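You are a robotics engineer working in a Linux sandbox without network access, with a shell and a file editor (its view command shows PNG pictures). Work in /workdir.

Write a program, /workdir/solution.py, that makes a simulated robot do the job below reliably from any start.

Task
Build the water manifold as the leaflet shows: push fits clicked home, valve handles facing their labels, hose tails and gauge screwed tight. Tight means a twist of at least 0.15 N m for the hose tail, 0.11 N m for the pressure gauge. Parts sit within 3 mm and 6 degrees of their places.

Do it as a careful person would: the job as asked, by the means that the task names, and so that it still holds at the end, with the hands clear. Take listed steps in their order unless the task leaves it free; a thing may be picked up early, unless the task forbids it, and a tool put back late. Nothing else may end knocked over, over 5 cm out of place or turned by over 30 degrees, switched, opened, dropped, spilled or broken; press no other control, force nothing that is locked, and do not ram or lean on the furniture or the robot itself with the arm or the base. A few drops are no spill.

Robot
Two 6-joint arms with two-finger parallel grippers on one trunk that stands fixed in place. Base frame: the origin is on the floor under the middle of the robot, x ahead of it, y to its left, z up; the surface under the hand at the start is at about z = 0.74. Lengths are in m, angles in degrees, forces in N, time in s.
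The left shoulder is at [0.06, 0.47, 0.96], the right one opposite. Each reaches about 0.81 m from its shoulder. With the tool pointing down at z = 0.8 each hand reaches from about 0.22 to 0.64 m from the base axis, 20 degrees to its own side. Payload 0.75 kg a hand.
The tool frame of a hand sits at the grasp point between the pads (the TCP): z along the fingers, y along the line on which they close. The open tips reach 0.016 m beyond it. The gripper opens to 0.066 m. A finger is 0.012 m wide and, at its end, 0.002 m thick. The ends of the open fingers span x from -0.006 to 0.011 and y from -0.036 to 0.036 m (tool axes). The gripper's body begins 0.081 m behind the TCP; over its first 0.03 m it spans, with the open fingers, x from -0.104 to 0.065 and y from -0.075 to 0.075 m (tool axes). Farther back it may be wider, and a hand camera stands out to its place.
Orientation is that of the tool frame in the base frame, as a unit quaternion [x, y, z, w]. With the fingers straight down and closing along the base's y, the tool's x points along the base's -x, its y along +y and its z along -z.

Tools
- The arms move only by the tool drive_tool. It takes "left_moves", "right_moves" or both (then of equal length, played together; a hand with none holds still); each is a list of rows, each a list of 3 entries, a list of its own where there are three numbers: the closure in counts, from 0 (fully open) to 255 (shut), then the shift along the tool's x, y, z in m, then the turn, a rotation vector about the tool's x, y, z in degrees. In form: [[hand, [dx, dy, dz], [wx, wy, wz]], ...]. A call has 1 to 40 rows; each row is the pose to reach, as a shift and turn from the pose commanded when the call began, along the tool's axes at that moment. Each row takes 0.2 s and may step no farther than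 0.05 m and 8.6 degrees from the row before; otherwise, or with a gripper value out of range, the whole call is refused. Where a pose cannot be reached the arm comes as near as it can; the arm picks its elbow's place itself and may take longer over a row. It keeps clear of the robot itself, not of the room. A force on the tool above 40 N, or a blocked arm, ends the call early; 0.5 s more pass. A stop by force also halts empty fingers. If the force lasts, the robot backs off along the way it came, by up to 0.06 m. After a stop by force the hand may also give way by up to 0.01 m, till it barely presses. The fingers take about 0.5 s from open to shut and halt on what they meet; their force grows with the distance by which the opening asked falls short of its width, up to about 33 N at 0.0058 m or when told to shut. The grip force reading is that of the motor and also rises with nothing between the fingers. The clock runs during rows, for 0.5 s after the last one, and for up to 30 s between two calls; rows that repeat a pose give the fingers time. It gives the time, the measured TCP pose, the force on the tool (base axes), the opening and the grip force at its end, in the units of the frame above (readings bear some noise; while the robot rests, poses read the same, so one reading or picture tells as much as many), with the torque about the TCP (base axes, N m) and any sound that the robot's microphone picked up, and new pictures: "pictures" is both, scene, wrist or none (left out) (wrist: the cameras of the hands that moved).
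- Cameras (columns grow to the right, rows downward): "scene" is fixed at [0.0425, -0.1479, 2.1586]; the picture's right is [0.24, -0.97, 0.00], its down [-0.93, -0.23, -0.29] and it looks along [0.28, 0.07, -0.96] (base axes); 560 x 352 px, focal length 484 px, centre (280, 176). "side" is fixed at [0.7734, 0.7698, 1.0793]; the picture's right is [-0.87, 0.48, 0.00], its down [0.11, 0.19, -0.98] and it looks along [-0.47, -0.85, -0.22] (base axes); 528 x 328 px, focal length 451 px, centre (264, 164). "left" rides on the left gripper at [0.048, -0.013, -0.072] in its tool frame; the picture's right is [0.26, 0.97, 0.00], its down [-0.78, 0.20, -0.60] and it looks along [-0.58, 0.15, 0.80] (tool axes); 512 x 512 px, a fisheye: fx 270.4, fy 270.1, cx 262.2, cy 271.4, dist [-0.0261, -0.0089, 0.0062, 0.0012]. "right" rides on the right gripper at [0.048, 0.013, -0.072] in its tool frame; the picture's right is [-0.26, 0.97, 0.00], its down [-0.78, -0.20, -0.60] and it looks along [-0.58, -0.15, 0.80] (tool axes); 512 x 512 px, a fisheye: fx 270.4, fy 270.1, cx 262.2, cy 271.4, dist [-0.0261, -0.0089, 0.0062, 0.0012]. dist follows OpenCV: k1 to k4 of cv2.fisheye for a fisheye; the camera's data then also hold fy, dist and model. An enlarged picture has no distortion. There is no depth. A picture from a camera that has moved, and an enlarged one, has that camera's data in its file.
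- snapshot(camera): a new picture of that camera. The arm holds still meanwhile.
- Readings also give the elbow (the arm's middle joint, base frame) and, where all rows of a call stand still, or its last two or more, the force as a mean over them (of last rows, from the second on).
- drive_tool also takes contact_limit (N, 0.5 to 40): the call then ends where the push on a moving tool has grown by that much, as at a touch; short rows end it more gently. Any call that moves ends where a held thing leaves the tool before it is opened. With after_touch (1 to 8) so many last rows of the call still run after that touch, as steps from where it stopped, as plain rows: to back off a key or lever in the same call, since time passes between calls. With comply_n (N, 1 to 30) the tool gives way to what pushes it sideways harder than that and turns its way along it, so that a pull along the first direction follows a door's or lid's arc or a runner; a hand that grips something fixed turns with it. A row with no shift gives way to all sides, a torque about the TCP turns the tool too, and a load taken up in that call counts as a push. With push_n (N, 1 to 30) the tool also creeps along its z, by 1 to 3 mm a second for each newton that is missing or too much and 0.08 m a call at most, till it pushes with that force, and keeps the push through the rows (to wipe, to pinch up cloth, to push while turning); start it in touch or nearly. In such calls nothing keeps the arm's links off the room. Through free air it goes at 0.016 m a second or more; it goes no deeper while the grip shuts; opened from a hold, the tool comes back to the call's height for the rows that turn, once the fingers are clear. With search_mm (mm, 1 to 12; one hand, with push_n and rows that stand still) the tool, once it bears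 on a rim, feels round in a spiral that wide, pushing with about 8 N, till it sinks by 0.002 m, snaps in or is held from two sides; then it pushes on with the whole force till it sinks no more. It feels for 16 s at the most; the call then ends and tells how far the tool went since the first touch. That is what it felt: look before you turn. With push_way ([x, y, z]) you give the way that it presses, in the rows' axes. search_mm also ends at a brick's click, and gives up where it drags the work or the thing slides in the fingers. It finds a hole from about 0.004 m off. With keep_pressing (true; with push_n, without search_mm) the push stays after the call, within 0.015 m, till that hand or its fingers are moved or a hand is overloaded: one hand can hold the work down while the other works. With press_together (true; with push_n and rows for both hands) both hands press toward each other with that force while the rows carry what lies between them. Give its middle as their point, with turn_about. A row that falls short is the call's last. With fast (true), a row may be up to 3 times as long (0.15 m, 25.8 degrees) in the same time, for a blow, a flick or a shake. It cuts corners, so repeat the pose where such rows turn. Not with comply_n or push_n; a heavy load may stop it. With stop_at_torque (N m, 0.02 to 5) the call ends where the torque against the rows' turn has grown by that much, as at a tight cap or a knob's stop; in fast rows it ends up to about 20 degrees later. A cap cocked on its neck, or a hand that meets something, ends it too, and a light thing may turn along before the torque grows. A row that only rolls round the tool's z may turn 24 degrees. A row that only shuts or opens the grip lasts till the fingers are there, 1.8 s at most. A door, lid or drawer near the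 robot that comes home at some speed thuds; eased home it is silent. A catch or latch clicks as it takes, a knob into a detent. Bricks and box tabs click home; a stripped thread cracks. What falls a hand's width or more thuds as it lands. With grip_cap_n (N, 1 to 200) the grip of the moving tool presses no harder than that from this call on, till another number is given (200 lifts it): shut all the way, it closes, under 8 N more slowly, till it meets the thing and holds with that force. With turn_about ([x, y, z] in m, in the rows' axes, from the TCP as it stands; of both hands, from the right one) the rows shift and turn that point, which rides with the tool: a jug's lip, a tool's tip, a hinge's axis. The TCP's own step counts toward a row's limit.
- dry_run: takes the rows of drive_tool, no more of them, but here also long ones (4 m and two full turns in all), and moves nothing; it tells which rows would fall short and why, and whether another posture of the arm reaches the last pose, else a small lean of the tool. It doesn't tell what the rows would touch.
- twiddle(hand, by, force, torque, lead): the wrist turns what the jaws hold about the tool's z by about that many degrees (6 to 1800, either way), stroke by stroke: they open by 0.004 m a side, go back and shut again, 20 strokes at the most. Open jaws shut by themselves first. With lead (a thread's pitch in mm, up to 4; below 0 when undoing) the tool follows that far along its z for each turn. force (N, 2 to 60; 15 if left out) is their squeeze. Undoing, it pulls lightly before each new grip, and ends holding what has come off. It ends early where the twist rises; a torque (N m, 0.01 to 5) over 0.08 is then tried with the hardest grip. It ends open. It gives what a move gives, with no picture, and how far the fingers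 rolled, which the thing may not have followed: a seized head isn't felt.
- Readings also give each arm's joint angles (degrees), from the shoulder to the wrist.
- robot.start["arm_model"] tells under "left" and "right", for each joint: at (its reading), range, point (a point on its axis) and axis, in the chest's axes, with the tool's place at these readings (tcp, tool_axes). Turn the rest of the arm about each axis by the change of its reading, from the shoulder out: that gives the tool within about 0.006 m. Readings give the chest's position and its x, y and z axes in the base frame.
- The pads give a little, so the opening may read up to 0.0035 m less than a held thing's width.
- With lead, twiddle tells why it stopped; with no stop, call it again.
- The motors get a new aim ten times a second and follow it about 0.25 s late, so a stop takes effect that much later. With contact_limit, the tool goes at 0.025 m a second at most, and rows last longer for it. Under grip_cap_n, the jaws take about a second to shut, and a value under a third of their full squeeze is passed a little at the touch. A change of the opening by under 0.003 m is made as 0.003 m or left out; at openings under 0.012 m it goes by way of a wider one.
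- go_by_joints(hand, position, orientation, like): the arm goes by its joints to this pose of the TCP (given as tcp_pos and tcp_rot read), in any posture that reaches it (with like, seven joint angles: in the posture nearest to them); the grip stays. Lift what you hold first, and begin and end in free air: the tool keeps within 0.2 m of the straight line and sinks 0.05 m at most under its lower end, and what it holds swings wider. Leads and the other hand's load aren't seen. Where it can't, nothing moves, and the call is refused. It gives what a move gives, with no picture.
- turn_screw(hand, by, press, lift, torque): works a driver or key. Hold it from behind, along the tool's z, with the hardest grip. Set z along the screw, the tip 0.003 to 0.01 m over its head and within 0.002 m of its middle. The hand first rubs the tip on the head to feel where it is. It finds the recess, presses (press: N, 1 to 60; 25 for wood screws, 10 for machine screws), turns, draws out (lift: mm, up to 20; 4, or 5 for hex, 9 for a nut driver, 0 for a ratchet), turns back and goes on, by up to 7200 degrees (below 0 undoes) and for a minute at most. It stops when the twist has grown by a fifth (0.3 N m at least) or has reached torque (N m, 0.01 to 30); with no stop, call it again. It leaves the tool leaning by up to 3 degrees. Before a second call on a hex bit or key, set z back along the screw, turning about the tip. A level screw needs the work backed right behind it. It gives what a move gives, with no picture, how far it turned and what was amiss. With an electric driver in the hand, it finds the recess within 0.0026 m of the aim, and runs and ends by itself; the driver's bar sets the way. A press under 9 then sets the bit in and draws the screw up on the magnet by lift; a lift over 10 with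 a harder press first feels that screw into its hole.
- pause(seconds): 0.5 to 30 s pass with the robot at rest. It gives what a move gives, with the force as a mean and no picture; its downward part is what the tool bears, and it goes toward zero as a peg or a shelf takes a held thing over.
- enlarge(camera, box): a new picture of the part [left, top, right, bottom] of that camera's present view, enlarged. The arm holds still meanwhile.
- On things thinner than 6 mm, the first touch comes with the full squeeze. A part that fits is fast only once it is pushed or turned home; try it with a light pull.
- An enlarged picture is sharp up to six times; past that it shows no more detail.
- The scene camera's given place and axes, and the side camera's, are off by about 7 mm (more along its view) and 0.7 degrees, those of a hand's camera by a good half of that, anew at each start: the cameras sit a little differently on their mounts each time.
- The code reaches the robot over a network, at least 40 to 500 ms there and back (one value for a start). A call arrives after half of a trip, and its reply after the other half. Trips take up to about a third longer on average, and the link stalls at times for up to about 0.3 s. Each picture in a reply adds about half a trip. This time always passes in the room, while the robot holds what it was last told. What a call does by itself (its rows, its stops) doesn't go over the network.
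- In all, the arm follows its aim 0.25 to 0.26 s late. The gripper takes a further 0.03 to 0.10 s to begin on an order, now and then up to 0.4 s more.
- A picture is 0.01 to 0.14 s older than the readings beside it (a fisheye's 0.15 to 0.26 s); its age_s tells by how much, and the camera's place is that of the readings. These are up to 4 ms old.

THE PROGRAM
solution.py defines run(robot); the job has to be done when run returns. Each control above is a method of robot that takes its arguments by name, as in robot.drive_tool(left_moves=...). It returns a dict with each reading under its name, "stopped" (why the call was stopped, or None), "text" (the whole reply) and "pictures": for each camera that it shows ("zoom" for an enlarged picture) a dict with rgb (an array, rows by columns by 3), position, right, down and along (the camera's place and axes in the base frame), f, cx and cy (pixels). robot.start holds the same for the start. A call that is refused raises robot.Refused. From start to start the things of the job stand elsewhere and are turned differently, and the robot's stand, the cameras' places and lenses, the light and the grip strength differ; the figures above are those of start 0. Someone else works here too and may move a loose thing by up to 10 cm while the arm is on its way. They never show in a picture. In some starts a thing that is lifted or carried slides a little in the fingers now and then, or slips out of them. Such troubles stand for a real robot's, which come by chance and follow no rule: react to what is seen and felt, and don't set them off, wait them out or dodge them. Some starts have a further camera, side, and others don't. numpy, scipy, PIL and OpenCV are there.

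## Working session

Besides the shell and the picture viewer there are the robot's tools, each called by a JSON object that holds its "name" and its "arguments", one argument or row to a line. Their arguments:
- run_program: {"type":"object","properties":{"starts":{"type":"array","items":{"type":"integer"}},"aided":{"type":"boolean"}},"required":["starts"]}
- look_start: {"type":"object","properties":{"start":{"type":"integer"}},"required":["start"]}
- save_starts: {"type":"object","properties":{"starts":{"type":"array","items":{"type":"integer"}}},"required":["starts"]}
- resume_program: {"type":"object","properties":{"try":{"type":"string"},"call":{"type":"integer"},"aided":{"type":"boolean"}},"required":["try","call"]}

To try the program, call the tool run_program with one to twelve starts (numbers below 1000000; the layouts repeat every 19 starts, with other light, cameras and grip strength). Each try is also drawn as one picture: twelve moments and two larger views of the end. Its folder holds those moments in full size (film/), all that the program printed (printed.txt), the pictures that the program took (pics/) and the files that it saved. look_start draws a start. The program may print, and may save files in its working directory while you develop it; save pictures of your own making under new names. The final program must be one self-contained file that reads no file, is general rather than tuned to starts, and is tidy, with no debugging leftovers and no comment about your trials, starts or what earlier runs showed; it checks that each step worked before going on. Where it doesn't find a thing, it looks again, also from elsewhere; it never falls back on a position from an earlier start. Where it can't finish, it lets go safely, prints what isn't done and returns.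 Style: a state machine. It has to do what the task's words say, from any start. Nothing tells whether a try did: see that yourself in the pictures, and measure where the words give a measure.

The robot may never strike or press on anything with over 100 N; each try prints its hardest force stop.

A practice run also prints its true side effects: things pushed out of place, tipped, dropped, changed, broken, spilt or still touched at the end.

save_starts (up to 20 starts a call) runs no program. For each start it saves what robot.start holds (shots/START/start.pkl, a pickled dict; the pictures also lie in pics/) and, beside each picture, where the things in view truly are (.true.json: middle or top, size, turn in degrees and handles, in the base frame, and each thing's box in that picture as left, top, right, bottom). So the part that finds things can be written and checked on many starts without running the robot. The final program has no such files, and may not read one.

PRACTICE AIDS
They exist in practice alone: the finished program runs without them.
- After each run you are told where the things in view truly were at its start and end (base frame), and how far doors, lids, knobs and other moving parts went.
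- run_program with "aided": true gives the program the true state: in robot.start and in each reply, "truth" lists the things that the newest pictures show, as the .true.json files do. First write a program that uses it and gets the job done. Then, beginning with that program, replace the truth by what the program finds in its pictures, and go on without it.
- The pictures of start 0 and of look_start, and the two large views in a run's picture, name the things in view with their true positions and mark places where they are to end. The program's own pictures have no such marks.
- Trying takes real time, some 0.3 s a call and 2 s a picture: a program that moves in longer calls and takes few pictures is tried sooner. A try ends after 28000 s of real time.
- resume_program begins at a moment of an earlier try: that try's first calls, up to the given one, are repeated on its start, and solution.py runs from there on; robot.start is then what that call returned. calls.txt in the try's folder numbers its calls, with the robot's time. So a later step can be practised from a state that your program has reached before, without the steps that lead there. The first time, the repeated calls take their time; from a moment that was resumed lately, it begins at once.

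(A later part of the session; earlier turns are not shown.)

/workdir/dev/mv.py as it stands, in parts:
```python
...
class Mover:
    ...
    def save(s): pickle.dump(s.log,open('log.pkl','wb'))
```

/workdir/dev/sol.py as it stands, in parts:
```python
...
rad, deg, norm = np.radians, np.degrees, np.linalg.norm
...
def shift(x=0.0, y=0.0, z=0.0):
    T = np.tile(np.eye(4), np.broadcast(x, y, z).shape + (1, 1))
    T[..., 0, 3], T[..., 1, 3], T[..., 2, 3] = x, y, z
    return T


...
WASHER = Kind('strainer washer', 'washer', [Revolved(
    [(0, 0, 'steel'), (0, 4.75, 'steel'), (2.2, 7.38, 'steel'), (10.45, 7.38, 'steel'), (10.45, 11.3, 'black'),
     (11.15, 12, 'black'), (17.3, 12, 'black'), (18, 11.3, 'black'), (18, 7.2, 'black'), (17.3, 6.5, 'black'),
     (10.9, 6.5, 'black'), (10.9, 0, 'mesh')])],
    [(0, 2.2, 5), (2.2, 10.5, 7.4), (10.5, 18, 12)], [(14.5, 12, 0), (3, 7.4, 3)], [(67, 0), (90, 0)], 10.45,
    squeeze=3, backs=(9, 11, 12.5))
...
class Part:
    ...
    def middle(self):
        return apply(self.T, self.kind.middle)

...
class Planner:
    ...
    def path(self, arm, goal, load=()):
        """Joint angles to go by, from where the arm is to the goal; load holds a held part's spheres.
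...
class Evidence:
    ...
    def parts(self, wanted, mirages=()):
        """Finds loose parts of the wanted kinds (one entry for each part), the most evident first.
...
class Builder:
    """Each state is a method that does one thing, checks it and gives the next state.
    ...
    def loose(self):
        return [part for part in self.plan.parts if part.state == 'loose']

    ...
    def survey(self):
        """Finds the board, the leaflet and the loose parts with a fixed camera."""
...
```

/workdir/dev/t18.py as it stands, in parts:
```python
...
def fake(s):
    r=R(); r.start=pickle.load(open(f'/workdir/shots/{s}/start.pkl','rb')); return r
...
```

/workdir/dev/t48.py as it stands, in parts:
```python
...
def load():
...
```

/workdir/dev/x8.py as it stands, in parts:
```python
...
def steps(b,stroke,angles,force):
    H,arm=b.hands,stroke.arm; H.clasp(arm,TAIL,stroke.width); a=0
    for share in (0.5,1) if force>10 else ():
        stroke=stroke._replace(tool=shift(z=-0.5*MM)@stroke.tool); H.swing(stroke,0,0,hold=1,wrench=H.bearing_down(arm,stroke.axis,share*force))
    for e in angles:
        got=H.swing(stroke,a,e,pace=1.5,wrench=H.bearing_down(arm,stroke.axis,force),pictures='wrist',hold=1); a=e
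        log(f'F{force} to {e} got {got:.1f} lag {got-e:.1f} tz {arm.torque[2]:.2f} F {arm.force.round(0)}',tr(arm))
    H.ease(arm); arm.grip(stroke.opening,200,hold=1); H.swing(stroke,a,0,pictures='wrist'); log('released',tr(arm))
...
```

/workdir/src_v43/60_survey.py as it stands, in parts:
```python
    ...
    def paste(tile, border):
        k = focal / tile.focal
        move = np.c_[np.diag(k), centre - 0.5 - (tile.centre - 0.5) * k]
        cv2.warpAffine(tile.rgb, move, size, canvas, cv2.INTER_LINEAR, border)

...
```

View /workdir/runs/043_start8026/film.png

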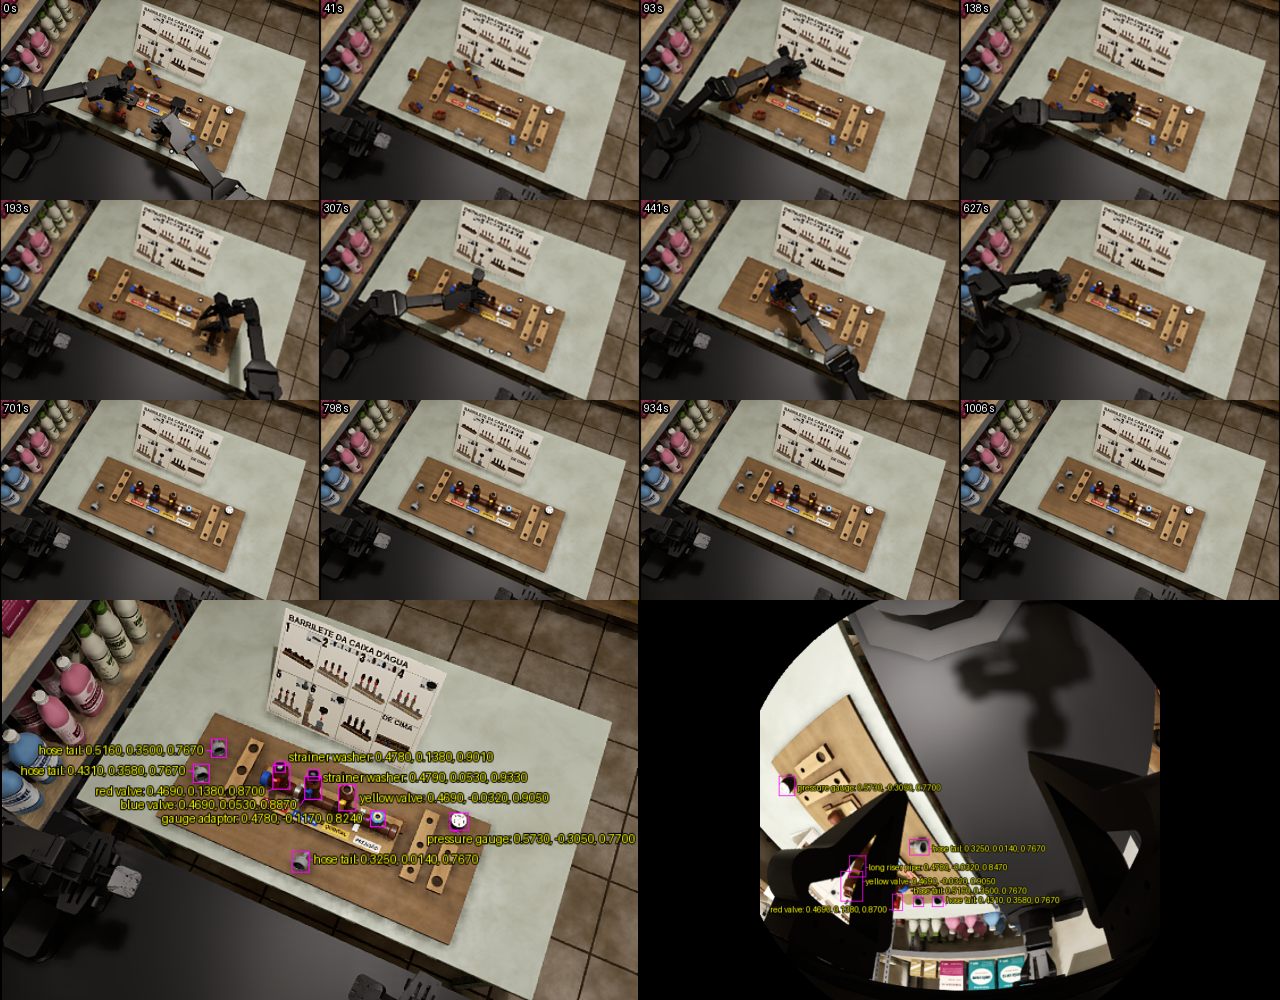

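```bash
cd /workdir && python - <<'E'
from PIL import Image, ImageDraw
names='356_zoom 368_zoom 381_left 382_zoom 386_left 400_zoom 405_zoom 410_zoom 411_zoom 422_zoom 578_zoom 579_zoom'.split()
W=Image.new('RGB',(1600,1200))
for k,n in enumerate(names):
    im=Image.open(f'runs/043_start8026/pics/{n}.png').convert('RGB').resize((400,400)); im=im.point(lambda v:int(255*(v/255)**0.7)); ImageDraw.Draw(im).text((4,4),n,fill=(255,255,0)); W.paste(im,(k%4*400,k//4*400))
W.save('dev/s8026.png')
E
grep -n "def drop_in" -B0 -A2 src/80_builder.py | head -3; sed -n 1,302p src/60_survey.py
```

```text
324:    def drop_in(self):
325-        """Lets the held washer go in the valve's mouth, with the fingers just clear of the rim."""
326-        hands, arm, slot = self.hands, self.arm, self.slot
# ------------------------------------------------------------------- the view from overhead
TABLE_HEIGHT = 0.74
WORK_AREA = (-0.24, 0.26), (-0.52, 0.52)
DETAIL = 0.8 * MM       # the size of a pixel on the table, in the stitched picture


def find_board(view):
    """The board's pose in the frame of a fixed camera, or None."""
    fits = []
    for y, x in itertools.product((0, 0.06, -0.06, 0.12, -0.12, 0.18, -0.18), (0.49, 0.43, 0.55)):
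        guess = inv(view.stated) @ shift(x, y, TABLE_HEIGHT)
        doubt = spread([25, 25, 6], [0.7, 0.7, 6])
        fits.append(align([view], BOARD, guess, doubt, [(TABLE, guess)]))
        if fits[-1].share > 0.75:
            break
    best = max(fits, key=lambda fit: fit.share)
    return best.T if best.share > 0.5 else None


def level_board(view, seen):
    """The board's pose in the base frame, from its pose in a fixed camera's frame."""
    T = view.stated @ seen
    return shift(T[0, 3], T[1, 3], TABLE_HEIGHT) @ rz(heading(T[:3, 0]))


def stitched_view(robot, camera, view, seen, area=WORK_AREA):
    """A sharp view of an area of the board, put together from enlarged pictures.

    The middle one is taken first, so that the exposure suits the board."""
    scale = np.clip(norm(seen[:3, 3]) / view.f / DETAIL, 1.5, 5)
    grid = np.array(list(itertools.product(*(np.linspace(*r, 30) for r in area), (0.02,))))
    uv = view.project(apply(seen, grid))
    uv = uv[view.shows(uv, 0)]
    if not len(uv):
        return None
    low, high = np.maximum(uv.min(0) - 4, 0).astype(int), np.minimum(uv.max(0) + 5, view.size).astype(int)
    size = tuple(((high - low) * scale).astype(int))
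    focal, centre = view.focal * scale, (view.centre - low) * scale
    canvas = np.zeros(size[::-1] + (3,), np.uint8)

    def paste(tile, border):
        k = focal / tile.focal
        move = np.c_[np.diag(k), centre - 0.5 - (tile.centre - 0.5) * k]
        cv2.warpAffine(tile.rgb, move, size, canvas, cv2.INTER_LINEAR, border)

    paste(view, cv2.BORDER_REPLICATE)
    counts = np.ceil((high - low) * scale / view.size - 0.15).clip(1).astype(int)
    step = (high - low) / counts
    middles = low + step * (np.array(list(itertools.product(*map(range, counts)))) + 0.5)
    for middle in sorted(middles, key=lambda middle: norm(middle - uv.mean(0))):
        if (np.abs(uv - middle) < step / 2).all(1).sum() > 2:
            half = view.size * ((step + 4) / view.size).max() / 2
            corner = np.clip(middle - half, 0, view.size - 2 * half)
            reply = robot.enlarge(camera=camera, box=np.r_[corner, corner + 2 * half].round().astype(int).tolist())
            paste(View(reply['pictures']['zoom']), cv2.BORDER_TRANSPARENT)
    right, down, along, position = view.stated[:3].T
    return View(dict(rgb=canvas, f=focal[0], fy=focal[1], cx=centre[0], cy=centre[1],
                     right=right, down=down, along=along, position=position))


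# ------------------------------------------------------------------------- finding loose parts
DRAB = [MAT[m] for m in ('table', 'board', 'wood', 'white', 'grey', 'shade', 'black', 'steel', 'paper', 'mesh')]
MARGINS = (-1.5 * MM, 2 * MM, -4.5 * MM)      # a part close to a step may rest beside it or on its edge


def distinct(kind, poses):
    """Those of the poses that differ from the ones before them."""
    kept = []
    for T in poses:
        if all(norm(apply(T, kind.corners) - apply(other, kind.corners), axis=1).max() > 3 * MM for other in kept):
            kept.append(T)
    return kept


def rest_doubt(kind, T, mm):
    """How a resting part may differ from its pose: mostly by a shift and a turn on the ground."""
    doubt = spread([mm, mm, 1], [3, 3, 8], inv(T) @ shift(*apply(T, kind.middle)))
    return doubt + spread(0, [0, 0, 6 * (not kind.is_round)])


def likelihood(looks, material, tint):
    """The logarithm of how likely pixels are to show a material, lit, in shadow or in glare, through that tint."""
    *rgb, hue, brightness = list(COLOURS.values())[material]
    best, seldom = np.float32(1), 1.7 if material in (MAT['table'], MAT['board']) else 1
    gain = np.exp((10 * tint[2] - tint[0] - tint[1]) / 3 + np.array([tint[0], 0, tint[1]]))
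    for light, glare, rarity in ((1, 0, 0), (0.7, 0, 0.7), (0.45, 0, 1.4), (0.28, 0, 2), (1, 50, 1.4), (1, 100, 2)):
        widths = np.array([hue / (1 + glare / 70) + 0.05 * (1 - light)] * 2 + [brightness], np.float32)
        colour = (np.minimum(np.multiply(rgb, light) + glare, 255) + 12) * gain - 12
        d = (looks - features(colour if material in DRAB else np.minimum(colour, 255))) / widths
        cost = 0.5 * np.einsum('...k,...k', d, d) + np.float32(np.log(widths.prod()) + rarity * seldom)
        best = np.maximum(best, -cost)
    return best


class Evidence:
    """For each cell of a view and each material: does it show that rather than the known bodies (-1 to 1)?

    The camera's tint is taken from the board; where little of that shows, an earlier one is used."""

    def __init__(self, view, seen, bodies, tint=None):
        self.view, self.seen, self.bodies = view, seen, bodies
        self.step = max(1, int(2.2 * MM * view.f / abs(inv(seen)[2, 3])))
        rows, columns = np.mgrid[:view.size[1]:self.step, :view.size[0]:self.step]
        uv = np.stack([columns, rows], -1) + 0.5
        self.rays = view.rays(uv)
        depth, behind, _ = cast(bodies, self.rays.reshape(-1, 3))
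        behind = behind.reshape(rows.shape)
        looks = view.smooth(0.8)[1][rows, columns]
        self.open = view.shows(uv, 2 * self.step) & (behind != MAT['finger'])
        mapped, plain = self.open & (behind != MAT['unknown']), self.open & (behind == MAT['board'])
        ample = plain.sum() > 0.15 * mapped.sum()
        self.tint = np.median((looks - LOOKS[behind])[plain if ample else mapped], 0) if ample or tint is None else tint
        self.points = apply(inv(seen), self.rays * np.minimum(depth, 9).reshape(rows.shape + (1,)))
        likely = np.array([likelihood(looks, material, self.tint) for material in MAT.values()])
        known = np.where(behind == MAT['unknown'], likely[DRAB].max(0), 1)
        for material in np.unique(behind):
            near = cv2.dilate((behind == material).astype(np.uint8), np.ones((3, 3), np.uint8))
            known = np.maximum(known, near * likely[material])
        bright = view.smooth(0.8)[1][..., 2]
        rough = cv2.GaussianBlur(np.hypot(*np.gradient(bright)), (0, 0), self.step)[rows, columns]
        even = cv2.erode((behind == MAT['table']).astype(np.uint8), np.ones((5, 5), np.uint8))
        known += even * np.clip(2 - rough * self.step / 0.011, -4, 2)
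        rival = np.maximum(likely.max(0) - likely - 1, 0)
        gain = np.minimum(np.tanh((likely - known) / 2), 1 - np.tanh(rival / 5))
        self.gain = np.where(self.open, gain - 0.15, -0.15).astype(np.float32)

    def cells(self, points, materials):
        """Where the evidence for these materials at these points of the board lies in the flat table."""
        _, height, width = self.gain.shape
        column, row = np.moveaxis(self.view.project(apply(self.seen, points)) / self.step + 0.25, -1, 0).astype(int)
        return (materials * height + row.clip(0, height - 1)) * width + column.clip(0, width - 1)

    def explain(self, solids, T):
        """Takes what a body hides out of the evidence."""
        hidden = np.isfinite(cast([(solids, self.seen @ T)], self.rays.reshape(-1, 3))[0]).reshape(self.open.shape)
        self.gain[:, hidden] = np.minimum(self.gain[:, hidden], -0.15)
        self.open = self.open & ~hidden
        self.bodies = self.bodies + [(solids, self.seen @ T)]

    def leaflet(self):
        """The leaflet's pose, from where paper gives way to table."""
        (_, side), across = np.array(LEAFLET[1]) * MM, np.linspace(-1, 1, 30)
        face = [(0, y * side, z) for y in 0.97 * across for z in (0.004, 0.01)]
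        face += [(0, s * (side - d), z) for s in (-1, 1) for d in (0.005, 0.015) for z in np.linspace(0.01, 0.1, 8)]
        around = [(0, y * side, z) for y in 0.97 * across for z in (-0.006, -0.012)]
        around += [(0, s * (side + d), z) for s in (-1, 1) for d in (0.005, 0.015) for z in np.linspace(0.01, 0.1, 8)]
        signs = np.repeat([1, -1], len(face))
        best = np.array([0.2, 0, 0])
        for reach, n in (((0.08, 0.24, 18), 21), ((0.012, 0.03, 3), 9)):
            trials = best + np.array(list(itertools.product(*(np.linspace(-r, r, n) for r in reach))))
            poses = shift(trials[:, 0], trials[:, 1]) @ rz(trials[:, 2]) @ ry(LEAFLET_LEAN)
            points = np.einsum('nij,kj->nki', poses[:, :3, :3], face + around) + poses[:, None, :3, 3]
            score = self.gain.flat[self.cells(points, MAT['paper'])] @ signs
            best, T = trials[score.argmax()], poses[score.argmax()]
        return T

    def seeds(self, kind):
        """Points around which the materials of a kind show."""
        pixels = kind.size * self.view.f / abs(inv(self.seen)[2, 3]) / self.step
        blobs, presence = {}, 0
        for rest in kind.rests:
            _, materials, weights = kind.template(self.seen @ rest)
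            shares, product = np.bincount(materials, weights) / weights.sum(), 1
            for material in np.flatnonzero(shares > 0.05):
                if material not in blobs:
                    near, around = (cv2.GaussianBlur(self.gain[material].clip(0) ** 2, (0, 0), k * pixels)
                                    for k in (0.4, 1.2))
                    blobs[material] = (near - around).clip(0) + 0.003
                product = product * blobs[material] ** shares[material]
            presence = np.maximum(presence, product * (1 - 5 * kind.rarity(rest)))
        for (low, high), values in zip(WORK_AREA, np.moveaxis(self.points, -1, 0)):
            presence *= (values > low - 0.05) & (values < high + 0.05)
        seeds = []
        while len(seeds) < 8 + 2 * kind.count and presence.max() > 0.01:
            row, column = np.unravel_index(presence.argmax(), presence.shape)
            seeds.append(self.points[row, column])
            cv2.circle(presence, (int(column), int(row)), int(pixels), 0, -1)
        return seeds

    def level(self, point, height):
        """The point at that height on the line of sight through a point."""
        eye = inv(self.seen)[:3, 3]
        return eye + (point - eye) * (height - eye[2]) / (point[2] - eye[2])

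    def score(self, kind, T):
        points, materials, weights = kind.template(self.seen @ T)
        return self.gain.flat[self.cells(apply(T, points), materials)] @ weights

    def cover(self, kind, T):
        return self.score(kind, T) / kind.template(self.seen @ T)[2].sum()

    def handle(self, kind, T):
        """How well a valve's handle shows at that pose (-1 to 1); one behind the body counts neither way."""
        points, materials, weights = kind.template(self.seen @ T)
        i = materials == kind.solids[1].mat
        return self.gain.flat[self.cells(apply(T, points[i]), materials[i])] @ weights[i] / 900

    def ring(self, T):
        """How well a washer's ring shows at that pose, before any background: a score, and the share that is black."""
        points, materials, weights = WASHER.template(self.seen @ T)
        points = apply(self.seen @ T, points)
        i = (materials == MAT['black']) & (cast(self.bodies, unit(points))[0] > norm(points, axis=1) - 2 * MM)
        red, _, bright = lookup(self.view.smooth(1.2)[1], self.view.project(points)).T
        black = weights @ (i & (red < 0.22 + max(self.tint[0], 0)) & (bright < 1.38))
        return (3 * black - 2 * weights @ i) / 1000, black / max(weights @ i, 40)

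    def hides(self, kind, T):
        """The share of a part that lies behind the known bodies or outside the picture."""
        points = apply(self.seen @ T, kind.template(self.seen @ T)[0])
        behind = cast(self.bodies, unit(points))[0] < norm(points, axis=1) - 4 * MM
        return np.mean(behind | ~self.view.shows(self.view.project(points)))

    def sweep(self, kind, middle, rest):
        """The best score and pose of a part that is tilted like the rest, with its middle near that point."""
        grid = np.mgrid[-6:7, -6:7].reshape(2, -1).T * max(kind.size / 12, 2 * MM)
        offsets, scores = np.c_[grid, 0 * grid[:, 0]], []
        moves = self.cells(middle + offsets, 0) - self.cells(middle, 0)
        for yaw in AZIMUTHS[:1 if kind.is_round and abs(rest[2, 2]) > 0.99 else None]:
            T = shift(*middle) @ rz(yaw) @ pose(rest[:3, :3], (0, 0, 0)) @ shift(*-kind.middle)
            points, materials, weights = kind.template(self.seen @ T)
            found = self.gain.take(self.cells(apply(T, points), materials) + moves[:, None], mode='clip') @ weights
            scores.append((found.max(), shift(*offsets[found.argmax()]) @ T))
        return max(scores, key=lambda option: option[0])

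    def scan(self, kind, seed):
        """For each way to rest, the best pose of a part near a seed, by falling score."""
        floor = seed[2].clip(0, PLATE_TOP * MM)
        options = [self.sweep(kind, self.level(seed, floor + apply(rest, kind.middle)[2]), rest) for rest in kind.rests]
        return sorted(options, key=lambda option: -option[0])

    def leaning(self, kind, middle):
        """The pose of a part near that point that may lean on something at any angle, and its share of edges."""
        options = [self.sweep(kind, middle, ry(tilt) @ rz(roll)) for tilt in (25, 50, 70, 110, 130, 155)
                   for roll in range(0, 360, 360 if kind.is_round else 45)]
        doubt, fits = spread(4, 12, shift(*kind.middle)), []
        for _, T in sorted(options, key=lambda option: -option[0])[:6]:
            for _ in range(4):
                fit = align([self.view], kind.solids, self.seen @ T, doubt, self.bodies)
                T = tidy(kind, inv(self.seen) @ fit.T)
                fits.append((T, fit.share * (norm(apply(T, kind.middle) - middle) < 0.025)))
        return max(fits, key=lambda fit: fit[1])

    def lay(self, kind, T, margin):
        """The pose at rest that looks like T from this camera."""
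        middle = apply(T, kind.middle)
        for _ in range(3):
            rest = at_rest(kind, T, margin)
            T = shift(*self.level(middle, apply(rest, kind.middle)[2]) - apply(T, kind.middle)) @ T
        return at_rest(kind, T, margin)

    def judge(self, kind, guesses, mm):
        """Fits guesses, each a list of variants, to the edges; gives the likely poses and the best share of edges."""
        fits = []
        for variants in guesses:
            for k, T in enumerate(distinct(kind, variants)):
                fit = align([self.view], kind.solids, self.seen @ T, rest_doubt(kind, T, mm), self.bodies)
                T = tidy(kind, inv(self.seen) @ fit.T)
                fits.append((fit.share + self.cover(kind, T) - 0.02 * k - kind.rarity(T), T, fit.share))
        fits.sort(key=lambda fit: -fit[0])
        self.table = [(round(w, 2), round(s, 2)) for w, _, s in fits]  #dev
        return distinct(kind, [T for worth, T, _ in fits if worth > fits[0][0] - 0.25])[:5], fits[0][2]

    def measure(self, kind, options):
        """Judges the best poses of a scan."""
        guesses = [T for score, T in options if score >= options[0][0] - 0.3 * abs(options[0][0])][:3]
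        guesses += [kind.reversed(T) for T in guesses if kind.family == 'riser']
        return self.judge(kind, [[self.lay(kind, T, margin) for margin in MARGINS] for T in guesses], 2)

    def parts(self, wanted, mirages=()):
        """Finds loose parts of the wanted kinds (one entry for each part), the most evident first.

        Mirages are parts that a close look has not borne out; what was one twice is passed over."""
        wanted, found = list(wanted), []
        queue = [(np.inf, kind, seed, None) for kind in dict.fromkeys(wanted) for seed in self.seeds(kind)]
        while queue:
            queue.sort(key=lambda entry: entry[0])
            _, kind, seed, measured = queue.pop()
            if kind not in wanted:
                continue
            if measured is None:
                options = self.scan(kind, seed)
                worth, T = options[0]
                if self.cover(kind, T) < 0.12:
                    continue
                if not queue or worth >= queue[-1][0]:
                    measured = self.measure(kind, options)
            if measured is not None:
                (T, *_), share = measured
                worth, cover = self.score(kind, T) * share ** 2, self.cover(kind, T)
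                middle = apply(T, kind.middle)
                refuted = sum(part.kind is kind and norm(part.middle - middle) < 0.015 for part in mirages)
                off_table = SUPPORTS[0].distance(middle[None] * [1, 1, 0])[0] > MM
                if cover < 0.12 or share < 0.5 or refuted > 1 or off_table:
                    continue
                if not queue or worth >= queue[-1][0]:
                    log('  found', kind.name, round(worth), round(share, 2), round(cover, 2), (apply(T, kind.middle) * 1000).round())  #dev
                    wanted.remove(kind)
                    found.append(Part(kind, *measured[0]))
                    self.explain(kind.solids, T)
                    continue
            queue.append((worth, kind, seed, measured))
        return found
```

View /workdir/dev/s8026.png

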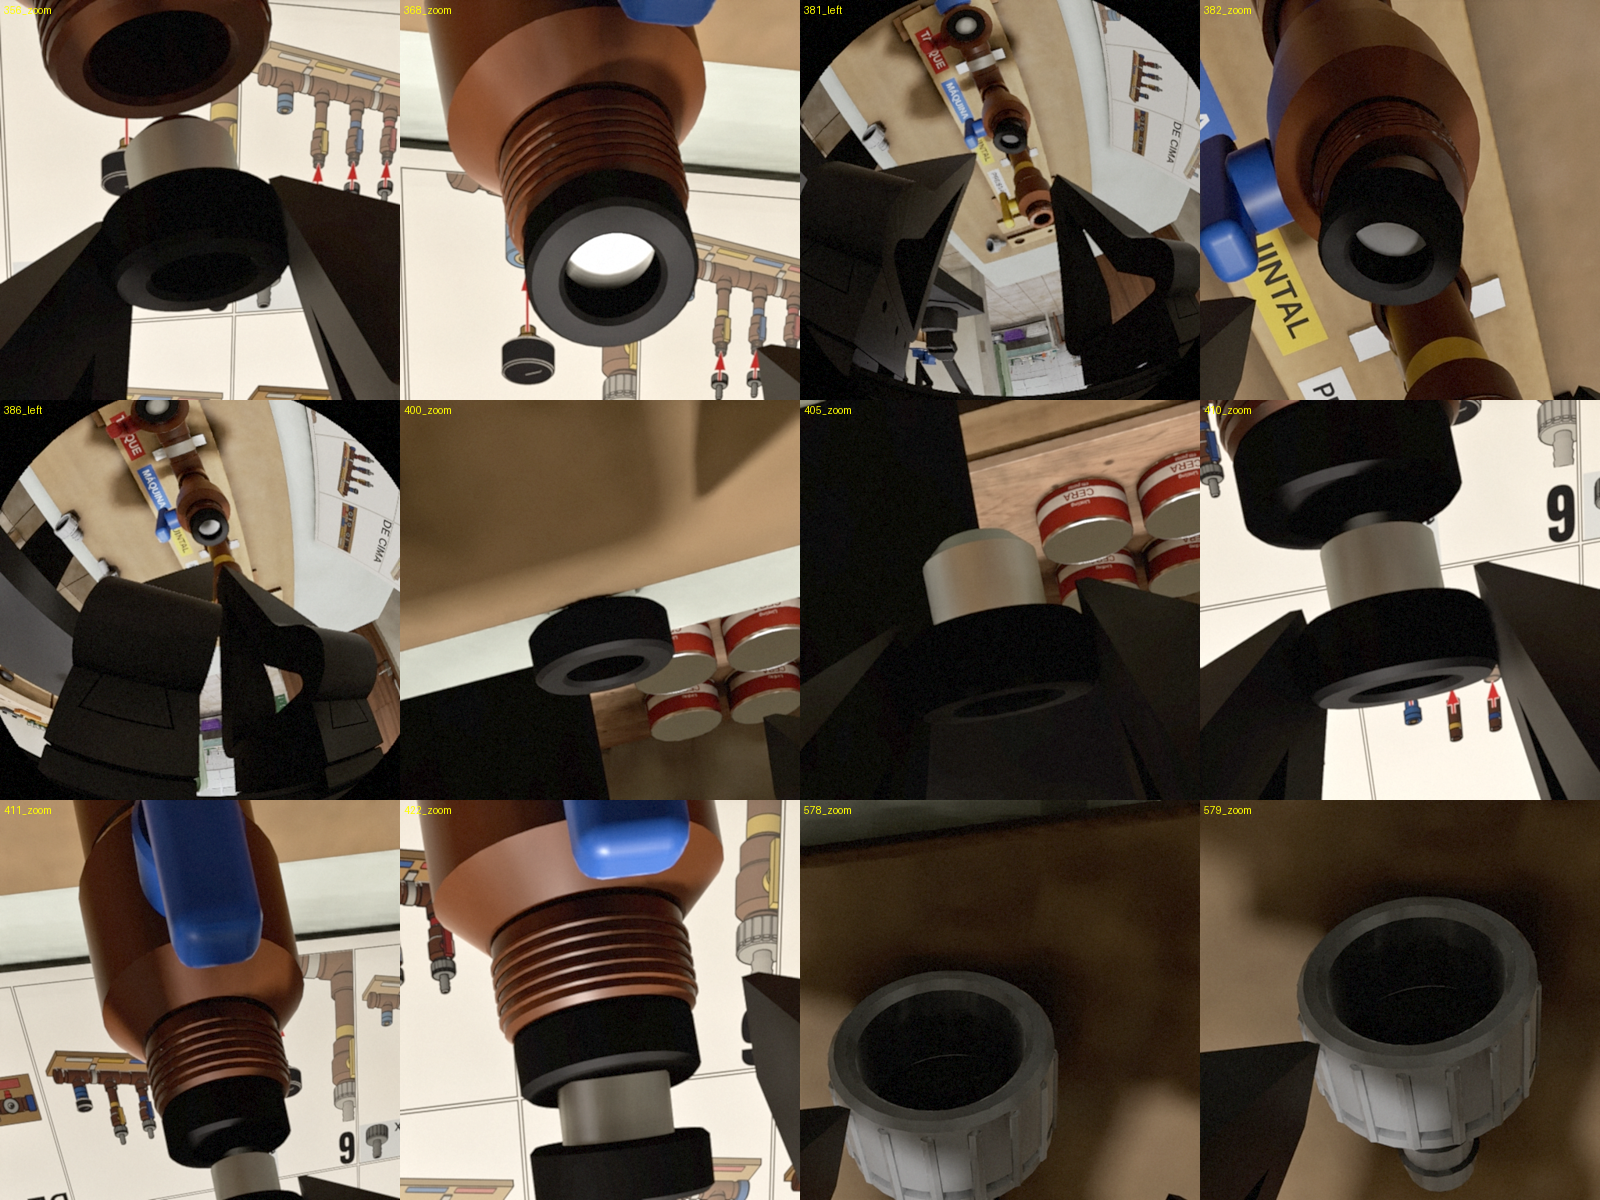

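```bash
cd /workdir && sed -n 1,40p dev/truth.py | cut -c1-200; grep -n "def fake" -A12 dev/t18.py | cut -c1-220; cat runs/043_start8026/pics/390_zoom.json | head -c 600; grep -n "^WASHER\|^TAIL" -A8 src/30_models.py | cut -c1-160
```

```text
from sol import *
import json,glob,pickle
np.set_printoptions(suppress=True,linewidth=200,precision=2)
NAMES={'short riser pipe':RISERS[0],'medium riser pipe':RISERS[1],'long riser pipe':RISERS[2],'red valve':VALVES[0],'blue valve':VALVES[1],'yellow valve':VALVES[2],'gauge adaptor':ADAPTOR,'strainer wa
def things(s): return json.load(open(glob.glob(f'/workdir/shots/{s%19}/pics/*scene*.true.json')[0]))['things']
def true_board(t):
    c=[x for x in t if x['name']=='manifold pipe'][0]['centre']; return shift(c[0],c[1],0.74)
def true_mid(k): return k.middle-[0.008*(not k.is_round),0,0]
def guesses(x,B,azs=None):
    k=NAMES[x['name']]; out=[]
    if azs is None: azs=np.arange(0,360,15) if x['tilt']>5 else [0]
    for az in azs:
        for roll in ((0,) if k.is_round else (116,-116,90,-90,70,-70,150,-150,0) if x['tilt']>20 else np.arange(0,360,20)):
            R=rz(az)@ry(x['tilt'])@rz(roll); out.append(inv(B)@shift(*(x['centre']-apply(R,true_mid(k))))@R)
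    return out
def draw(view,items,others=(),scale=1,gamma=0.7,im=None):
    if im is None: im=cv2.resize((255*(view.rgb/255.)**gamma).astype(np.uint8),None,fx=scale,fy=scale,interpolation=cv2.INTER_CUBIC)
    for solids,T,col in items:
        e=Edges(view,solids,T,others)
        for p in view.project(apply(T,e.points)): cv2.circle(im,(int((p[0]*scale-.5)*16),int((p[1]*scale-.5)*16)),12,col,-1,cv2.LINE_AA,4)
    return im
def sheet(ims,cols,path='/workdir/pics/a.png',scale=1):
    h=max(i.shape[0] for i in ims); w=max(i.shape[1] for i in ims)
    ims=[np.pad(i,((0,h-i.shape[0]),(0,w-i.shape[1]),(0,0))) for i in ims]
    while len(ims)%cols: ims.append(ims[0]*0)
    m=np.vstack([np.hstack(ims[i:i+cols]) for i in range(0,len(ims),cols)])
    if scale!=1: m=cv2.resize(m,None,fx=scale,fy=scale,interpolation=cv2.INTER_AREA)
    cv2.imwrite(path,m[...,::-1])
def label(im,t):
    cv2.putText(im,t,(4,16),0,0.5,(0,0,0),3); cv2.putText(im,t,(4,16),0,0.5,(255,255,0),1); return im
17:def fake(s):
18-    r=R(); r.start=pickle.load(open(f'/workdir/shots/{s}/start.pkl','rb')); return r
19-if __name__=='__main__':
20-  G=goals(); order=[(0,0),(1,0),(2,0),(3,0),(0,1),(1,1),(2,1),(0,2),(1,2),(2,2),(2,3),(1,3),(0,3),(3,1)]
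21-  for s in map(int,sys.argv[1:]):
22-    tr=things(s); B=true_board(tr); arms=[Arm(fake(s),side,B) for side in('left','right')]
23-    t=time.time(); plan=Planner(arms); plan.leaflet=[Block(shift(0.19,0,0)@ry(28)@shift(0.01,0,0.15),[0.01,0.34,0.15])]
24-    rng=np.random.default_rng(s)
25-    for x in tr:
26-        if x['name'] in NAMES: h=hyps(x,B); plan.parts.append(Part(NAMES[x['name']],h[rng.integers(len(h))]))
27-    print('start',s,B[:2,3],len(plan.parts),round(time.time()-t,1))
28-    for key in order:
29-        k,goal=G[key]; c=[p for p in plan.parts if p.kind is k and p.state=='loose']
{"position": [0.0415, -0.1481, 2.088], "right": [0.3921, -0.9199, 0.0], "down": [-0.8614, -0.3672, -0.3509], "along": [0.3228, 0.1376, -0.9364], "f": 1651.2, "cx": 259.5, "cy": 95.8, "age_s": 0.097}154:WASHER = Kind('strainer washer', 'washer', [Revolved(
155-    [(0, 0, 'steel'), (0, 4.75, 'steel'), (2.2, 7.38, 'steel'), (10.45, 7.38, 'steel'), (10.45, 11.3, 'black'),
156-     (11.15, 12, 'black'), (17.3, 12, 'black'), (18, 11.3, 'black'), (18, 7.2, 'black'), (17.3, 6.5, 'black'),
157-     (10.9, 6.5, 'black'), (10.9, 0, 'mesh')])],
158-    [(0, 2.2, 5), (2.2, 10.5, 7.4), (10.5, 18, 12)], [(14.5, 12, 0), (3, 7.4, 3)], [(67, 0), (90, 0)], 10.45,
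159-    squeeze=3, backs=(9, 11, 12.5))
160-WEDGED = [rz(azimuth + 20 * k) @ shift(MM, 0, 14.5 * MM) @ ry(tilt) @ shift(*-WASHER.middle)
161-          for k, tilt in enumerate((28, 46)) for azimuth in range(0, 360, 40)]      # caught askew over its seat
162:TAIL = Kind('hose tail', 'tail', [Revolved(
163-    [(15.2, 0, 'shade'), (15.2, 13.45, 'shade'), (0, 13.45, 'shade'), (0, 16.8, 'grey'), (1.2, 18.2, 'grey'),
164-     (17.8, 18.2, 'grey'), (19.1, 17.2, 'grey'), (19.1, 6.4, 'grey'), (26.3, 6.4, 'grey'), (26.3, 7.6, 'grey'),
165-     (33.2, 6.25, 'grey'), (33.2, 7.6, 'grey'), (40.2, 6.25, 'grey'), (40.2, 7.6, 'grey'), (46.9, 6.25, 'grey'),
166-     (46.9, 4.8, 'grey'), (35, 4.8, 'shade'), (35, 0, 'shade')])],
167-    [(0, 19, 18.2), (19, 44, 7.6), (44, 47, 6.3)], [(10, 18, 0), (33, 7.5, 0.8)], [(111, 0)], 16.1)
168-GAUGE = Kind('pressure gauge', 'gauge', [Revolved(
169-    [(0, 0, 'brass'), (0, 5, 'brass'), (1, 6, 'brass'), (9.6, 6, 'brass'), (9.6, 8.7, 'brass'), (16, 8.7, 'brass'),
170-     (16, 19.5, 'black'), (17.5, 21, 'black'), (34.5, 21, 'black'), (36.3, 19.2, 'black'), (36.3, 0, 'white')])],
```

```bash
cd /workdir && cat > dev/replay.py <<'E'
"""replays the surveys of a run from its saved pictures"""
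from truth import *
import sol,t18,os
from PIL import Image
def picture(path):
    d=json.load(open(path[:-4]+'.json')); d['rgb']=np.array(Image.open(path).convert('RGB')); return d
class Replay:
    class Refused(Exception): pass
    def __init__(self,run,layout):
        self.start=t18.fake(layout).start; self.files=sorted(glob.glob(f'/workdir/runs/{run}/pics/*.png')); self.scenes=[i for i,f in enumerate(self.files) if f.endswith('_scene.png')][1:]; self.k=0
    def snapshot(self,camera):
        self.i=self.scenes[self.k]; self.k+=1; return {'pictures':{camera:picture(self.files[self.i])}}
    def enlarge(self,camera,box):
        self.i+=1; assert 'zoom' in self.files[self.i]; return {'pictures':{'zoom':picture(self.files[self.i])}}
def builder(run,layout):
    b=Builder(Replay(run,layout)); b.hands.park=lambda *a:None; return b
def fitted(b,slot,part=None):
    p=part or min((p for p in b.loose() if p.kind is slot.kind),key=lambda p:norm(p.middle-slot.goal[:3,3]))
    p.T,p.state,slot.part,slot.done=slot.goal,'laid' if slot.kind is WASHER else 'fast',p,True
def listing(b):
    for p in b.loose(): print('    ',p.kind.name,(p.middle*1000).round(),p.T[:3,2].round(2))
E
cat > dev/t83.py <<'E'
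from replay import *
sol.log=print; sol.show=lambda T:''
b=builder('043_start8026',8); b.survey(); 
for s in b.steps[0]+b.steps[1]: fitted(b,s)
W=sorted((p for p in b.loose() if p.kind is WASHER),key=lambda p:-p.middle[0])
fitted(b,b.steps[2][0],W[1]); W[0].T=shift(z=0.004)@b.steps[2][1].goal
print('--- after the askew washer'); b.survey(); listing(b)
b.plan.parts.remove(W[0])
print('--- after the slip'); b.survey(); listing(b)
E
cd dev && OMP_NUM_THREADS=1 timeout 500 python t83.py
```

```text
board [0.48 0.02] 
  found yellow valve 2145 0.88 0.76 [  7. 420.  20.]
  found red valve 1647 0.87 0.68 [-144.  179.   31.]
  found blue valve 1502 0.83 0.66 [-153.  312.   32.]
  found blue riser 1376 0.94 0.7 [112.  83.  24.]
  found yellow riser 1275 0.9 0.64 [168. 166.  19.]
  found red riser 972 0.87 0.74 [140. 249.  25.]
  found hose tail 881 0.93 0.76 [-106. -299.   27.]
  found gauge adaptor 833 0.92 0.69 [-107. -203.   29.]
  found pressure gauge 582 0.79 0.6 [ 108. -315.   30.]
  found hose tail 575 0.78 0.69 [-174.  -47.   27.]
  found hose tail 436 0.71 0.73 [-177.   49.   27.]
  found strainer washer 295 0.95 0.68 [-194. -130.    9.]
  found strainer washer 281 0.92 0.69 [-175. -210.   21.]
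  found strainer washer 273 0.96 0.63 [ 107. -164.   21.]
survey 14 missing []
--- after the askew washer
board [0.48 0.02] 
survey 14 missing []
     hose tail [-106. -299.   27.] [ 0.61 -0.69 -0.38]
     pressure gauge [ 108. -315.   30.] [ 0.01 -0.    1.  ]
     hose tail [-174.  -47.   27.] [ 0.04  0.92 -0.39]
     hose tail [-177.   49.   27.] [-0.04 -0.93 -0.37]
     strainer washer [-194. -130.    9.] [-0.08 -0.    1.  ]
     strainer washer [ 12.  42. 182.] [0. 0. 1.]
--- after the slip
board [0.48 0.02] 
  found strainer washer 149 0.86 0.42 [78. 70. 21.]
survey 14 missing []
     hose tail [-106. -299.   27.] [ 0.61 -0.69 -0.38]
     pressure gauge [ 108. -315.   30.] [ 0.01 -0.    1.  ]
     hose tail [-174.  -47.   27.] [ 0.04  0.92 -0.39]
     hose tail [-177.   49.   27.] [-0.04 -0.93 -0.37]
     strainer washer [-194. -130.    9.] [-0.08 -0.    1.  ]
     strainer washer [78. 70. 21.] [-0. -0. -1.]
```

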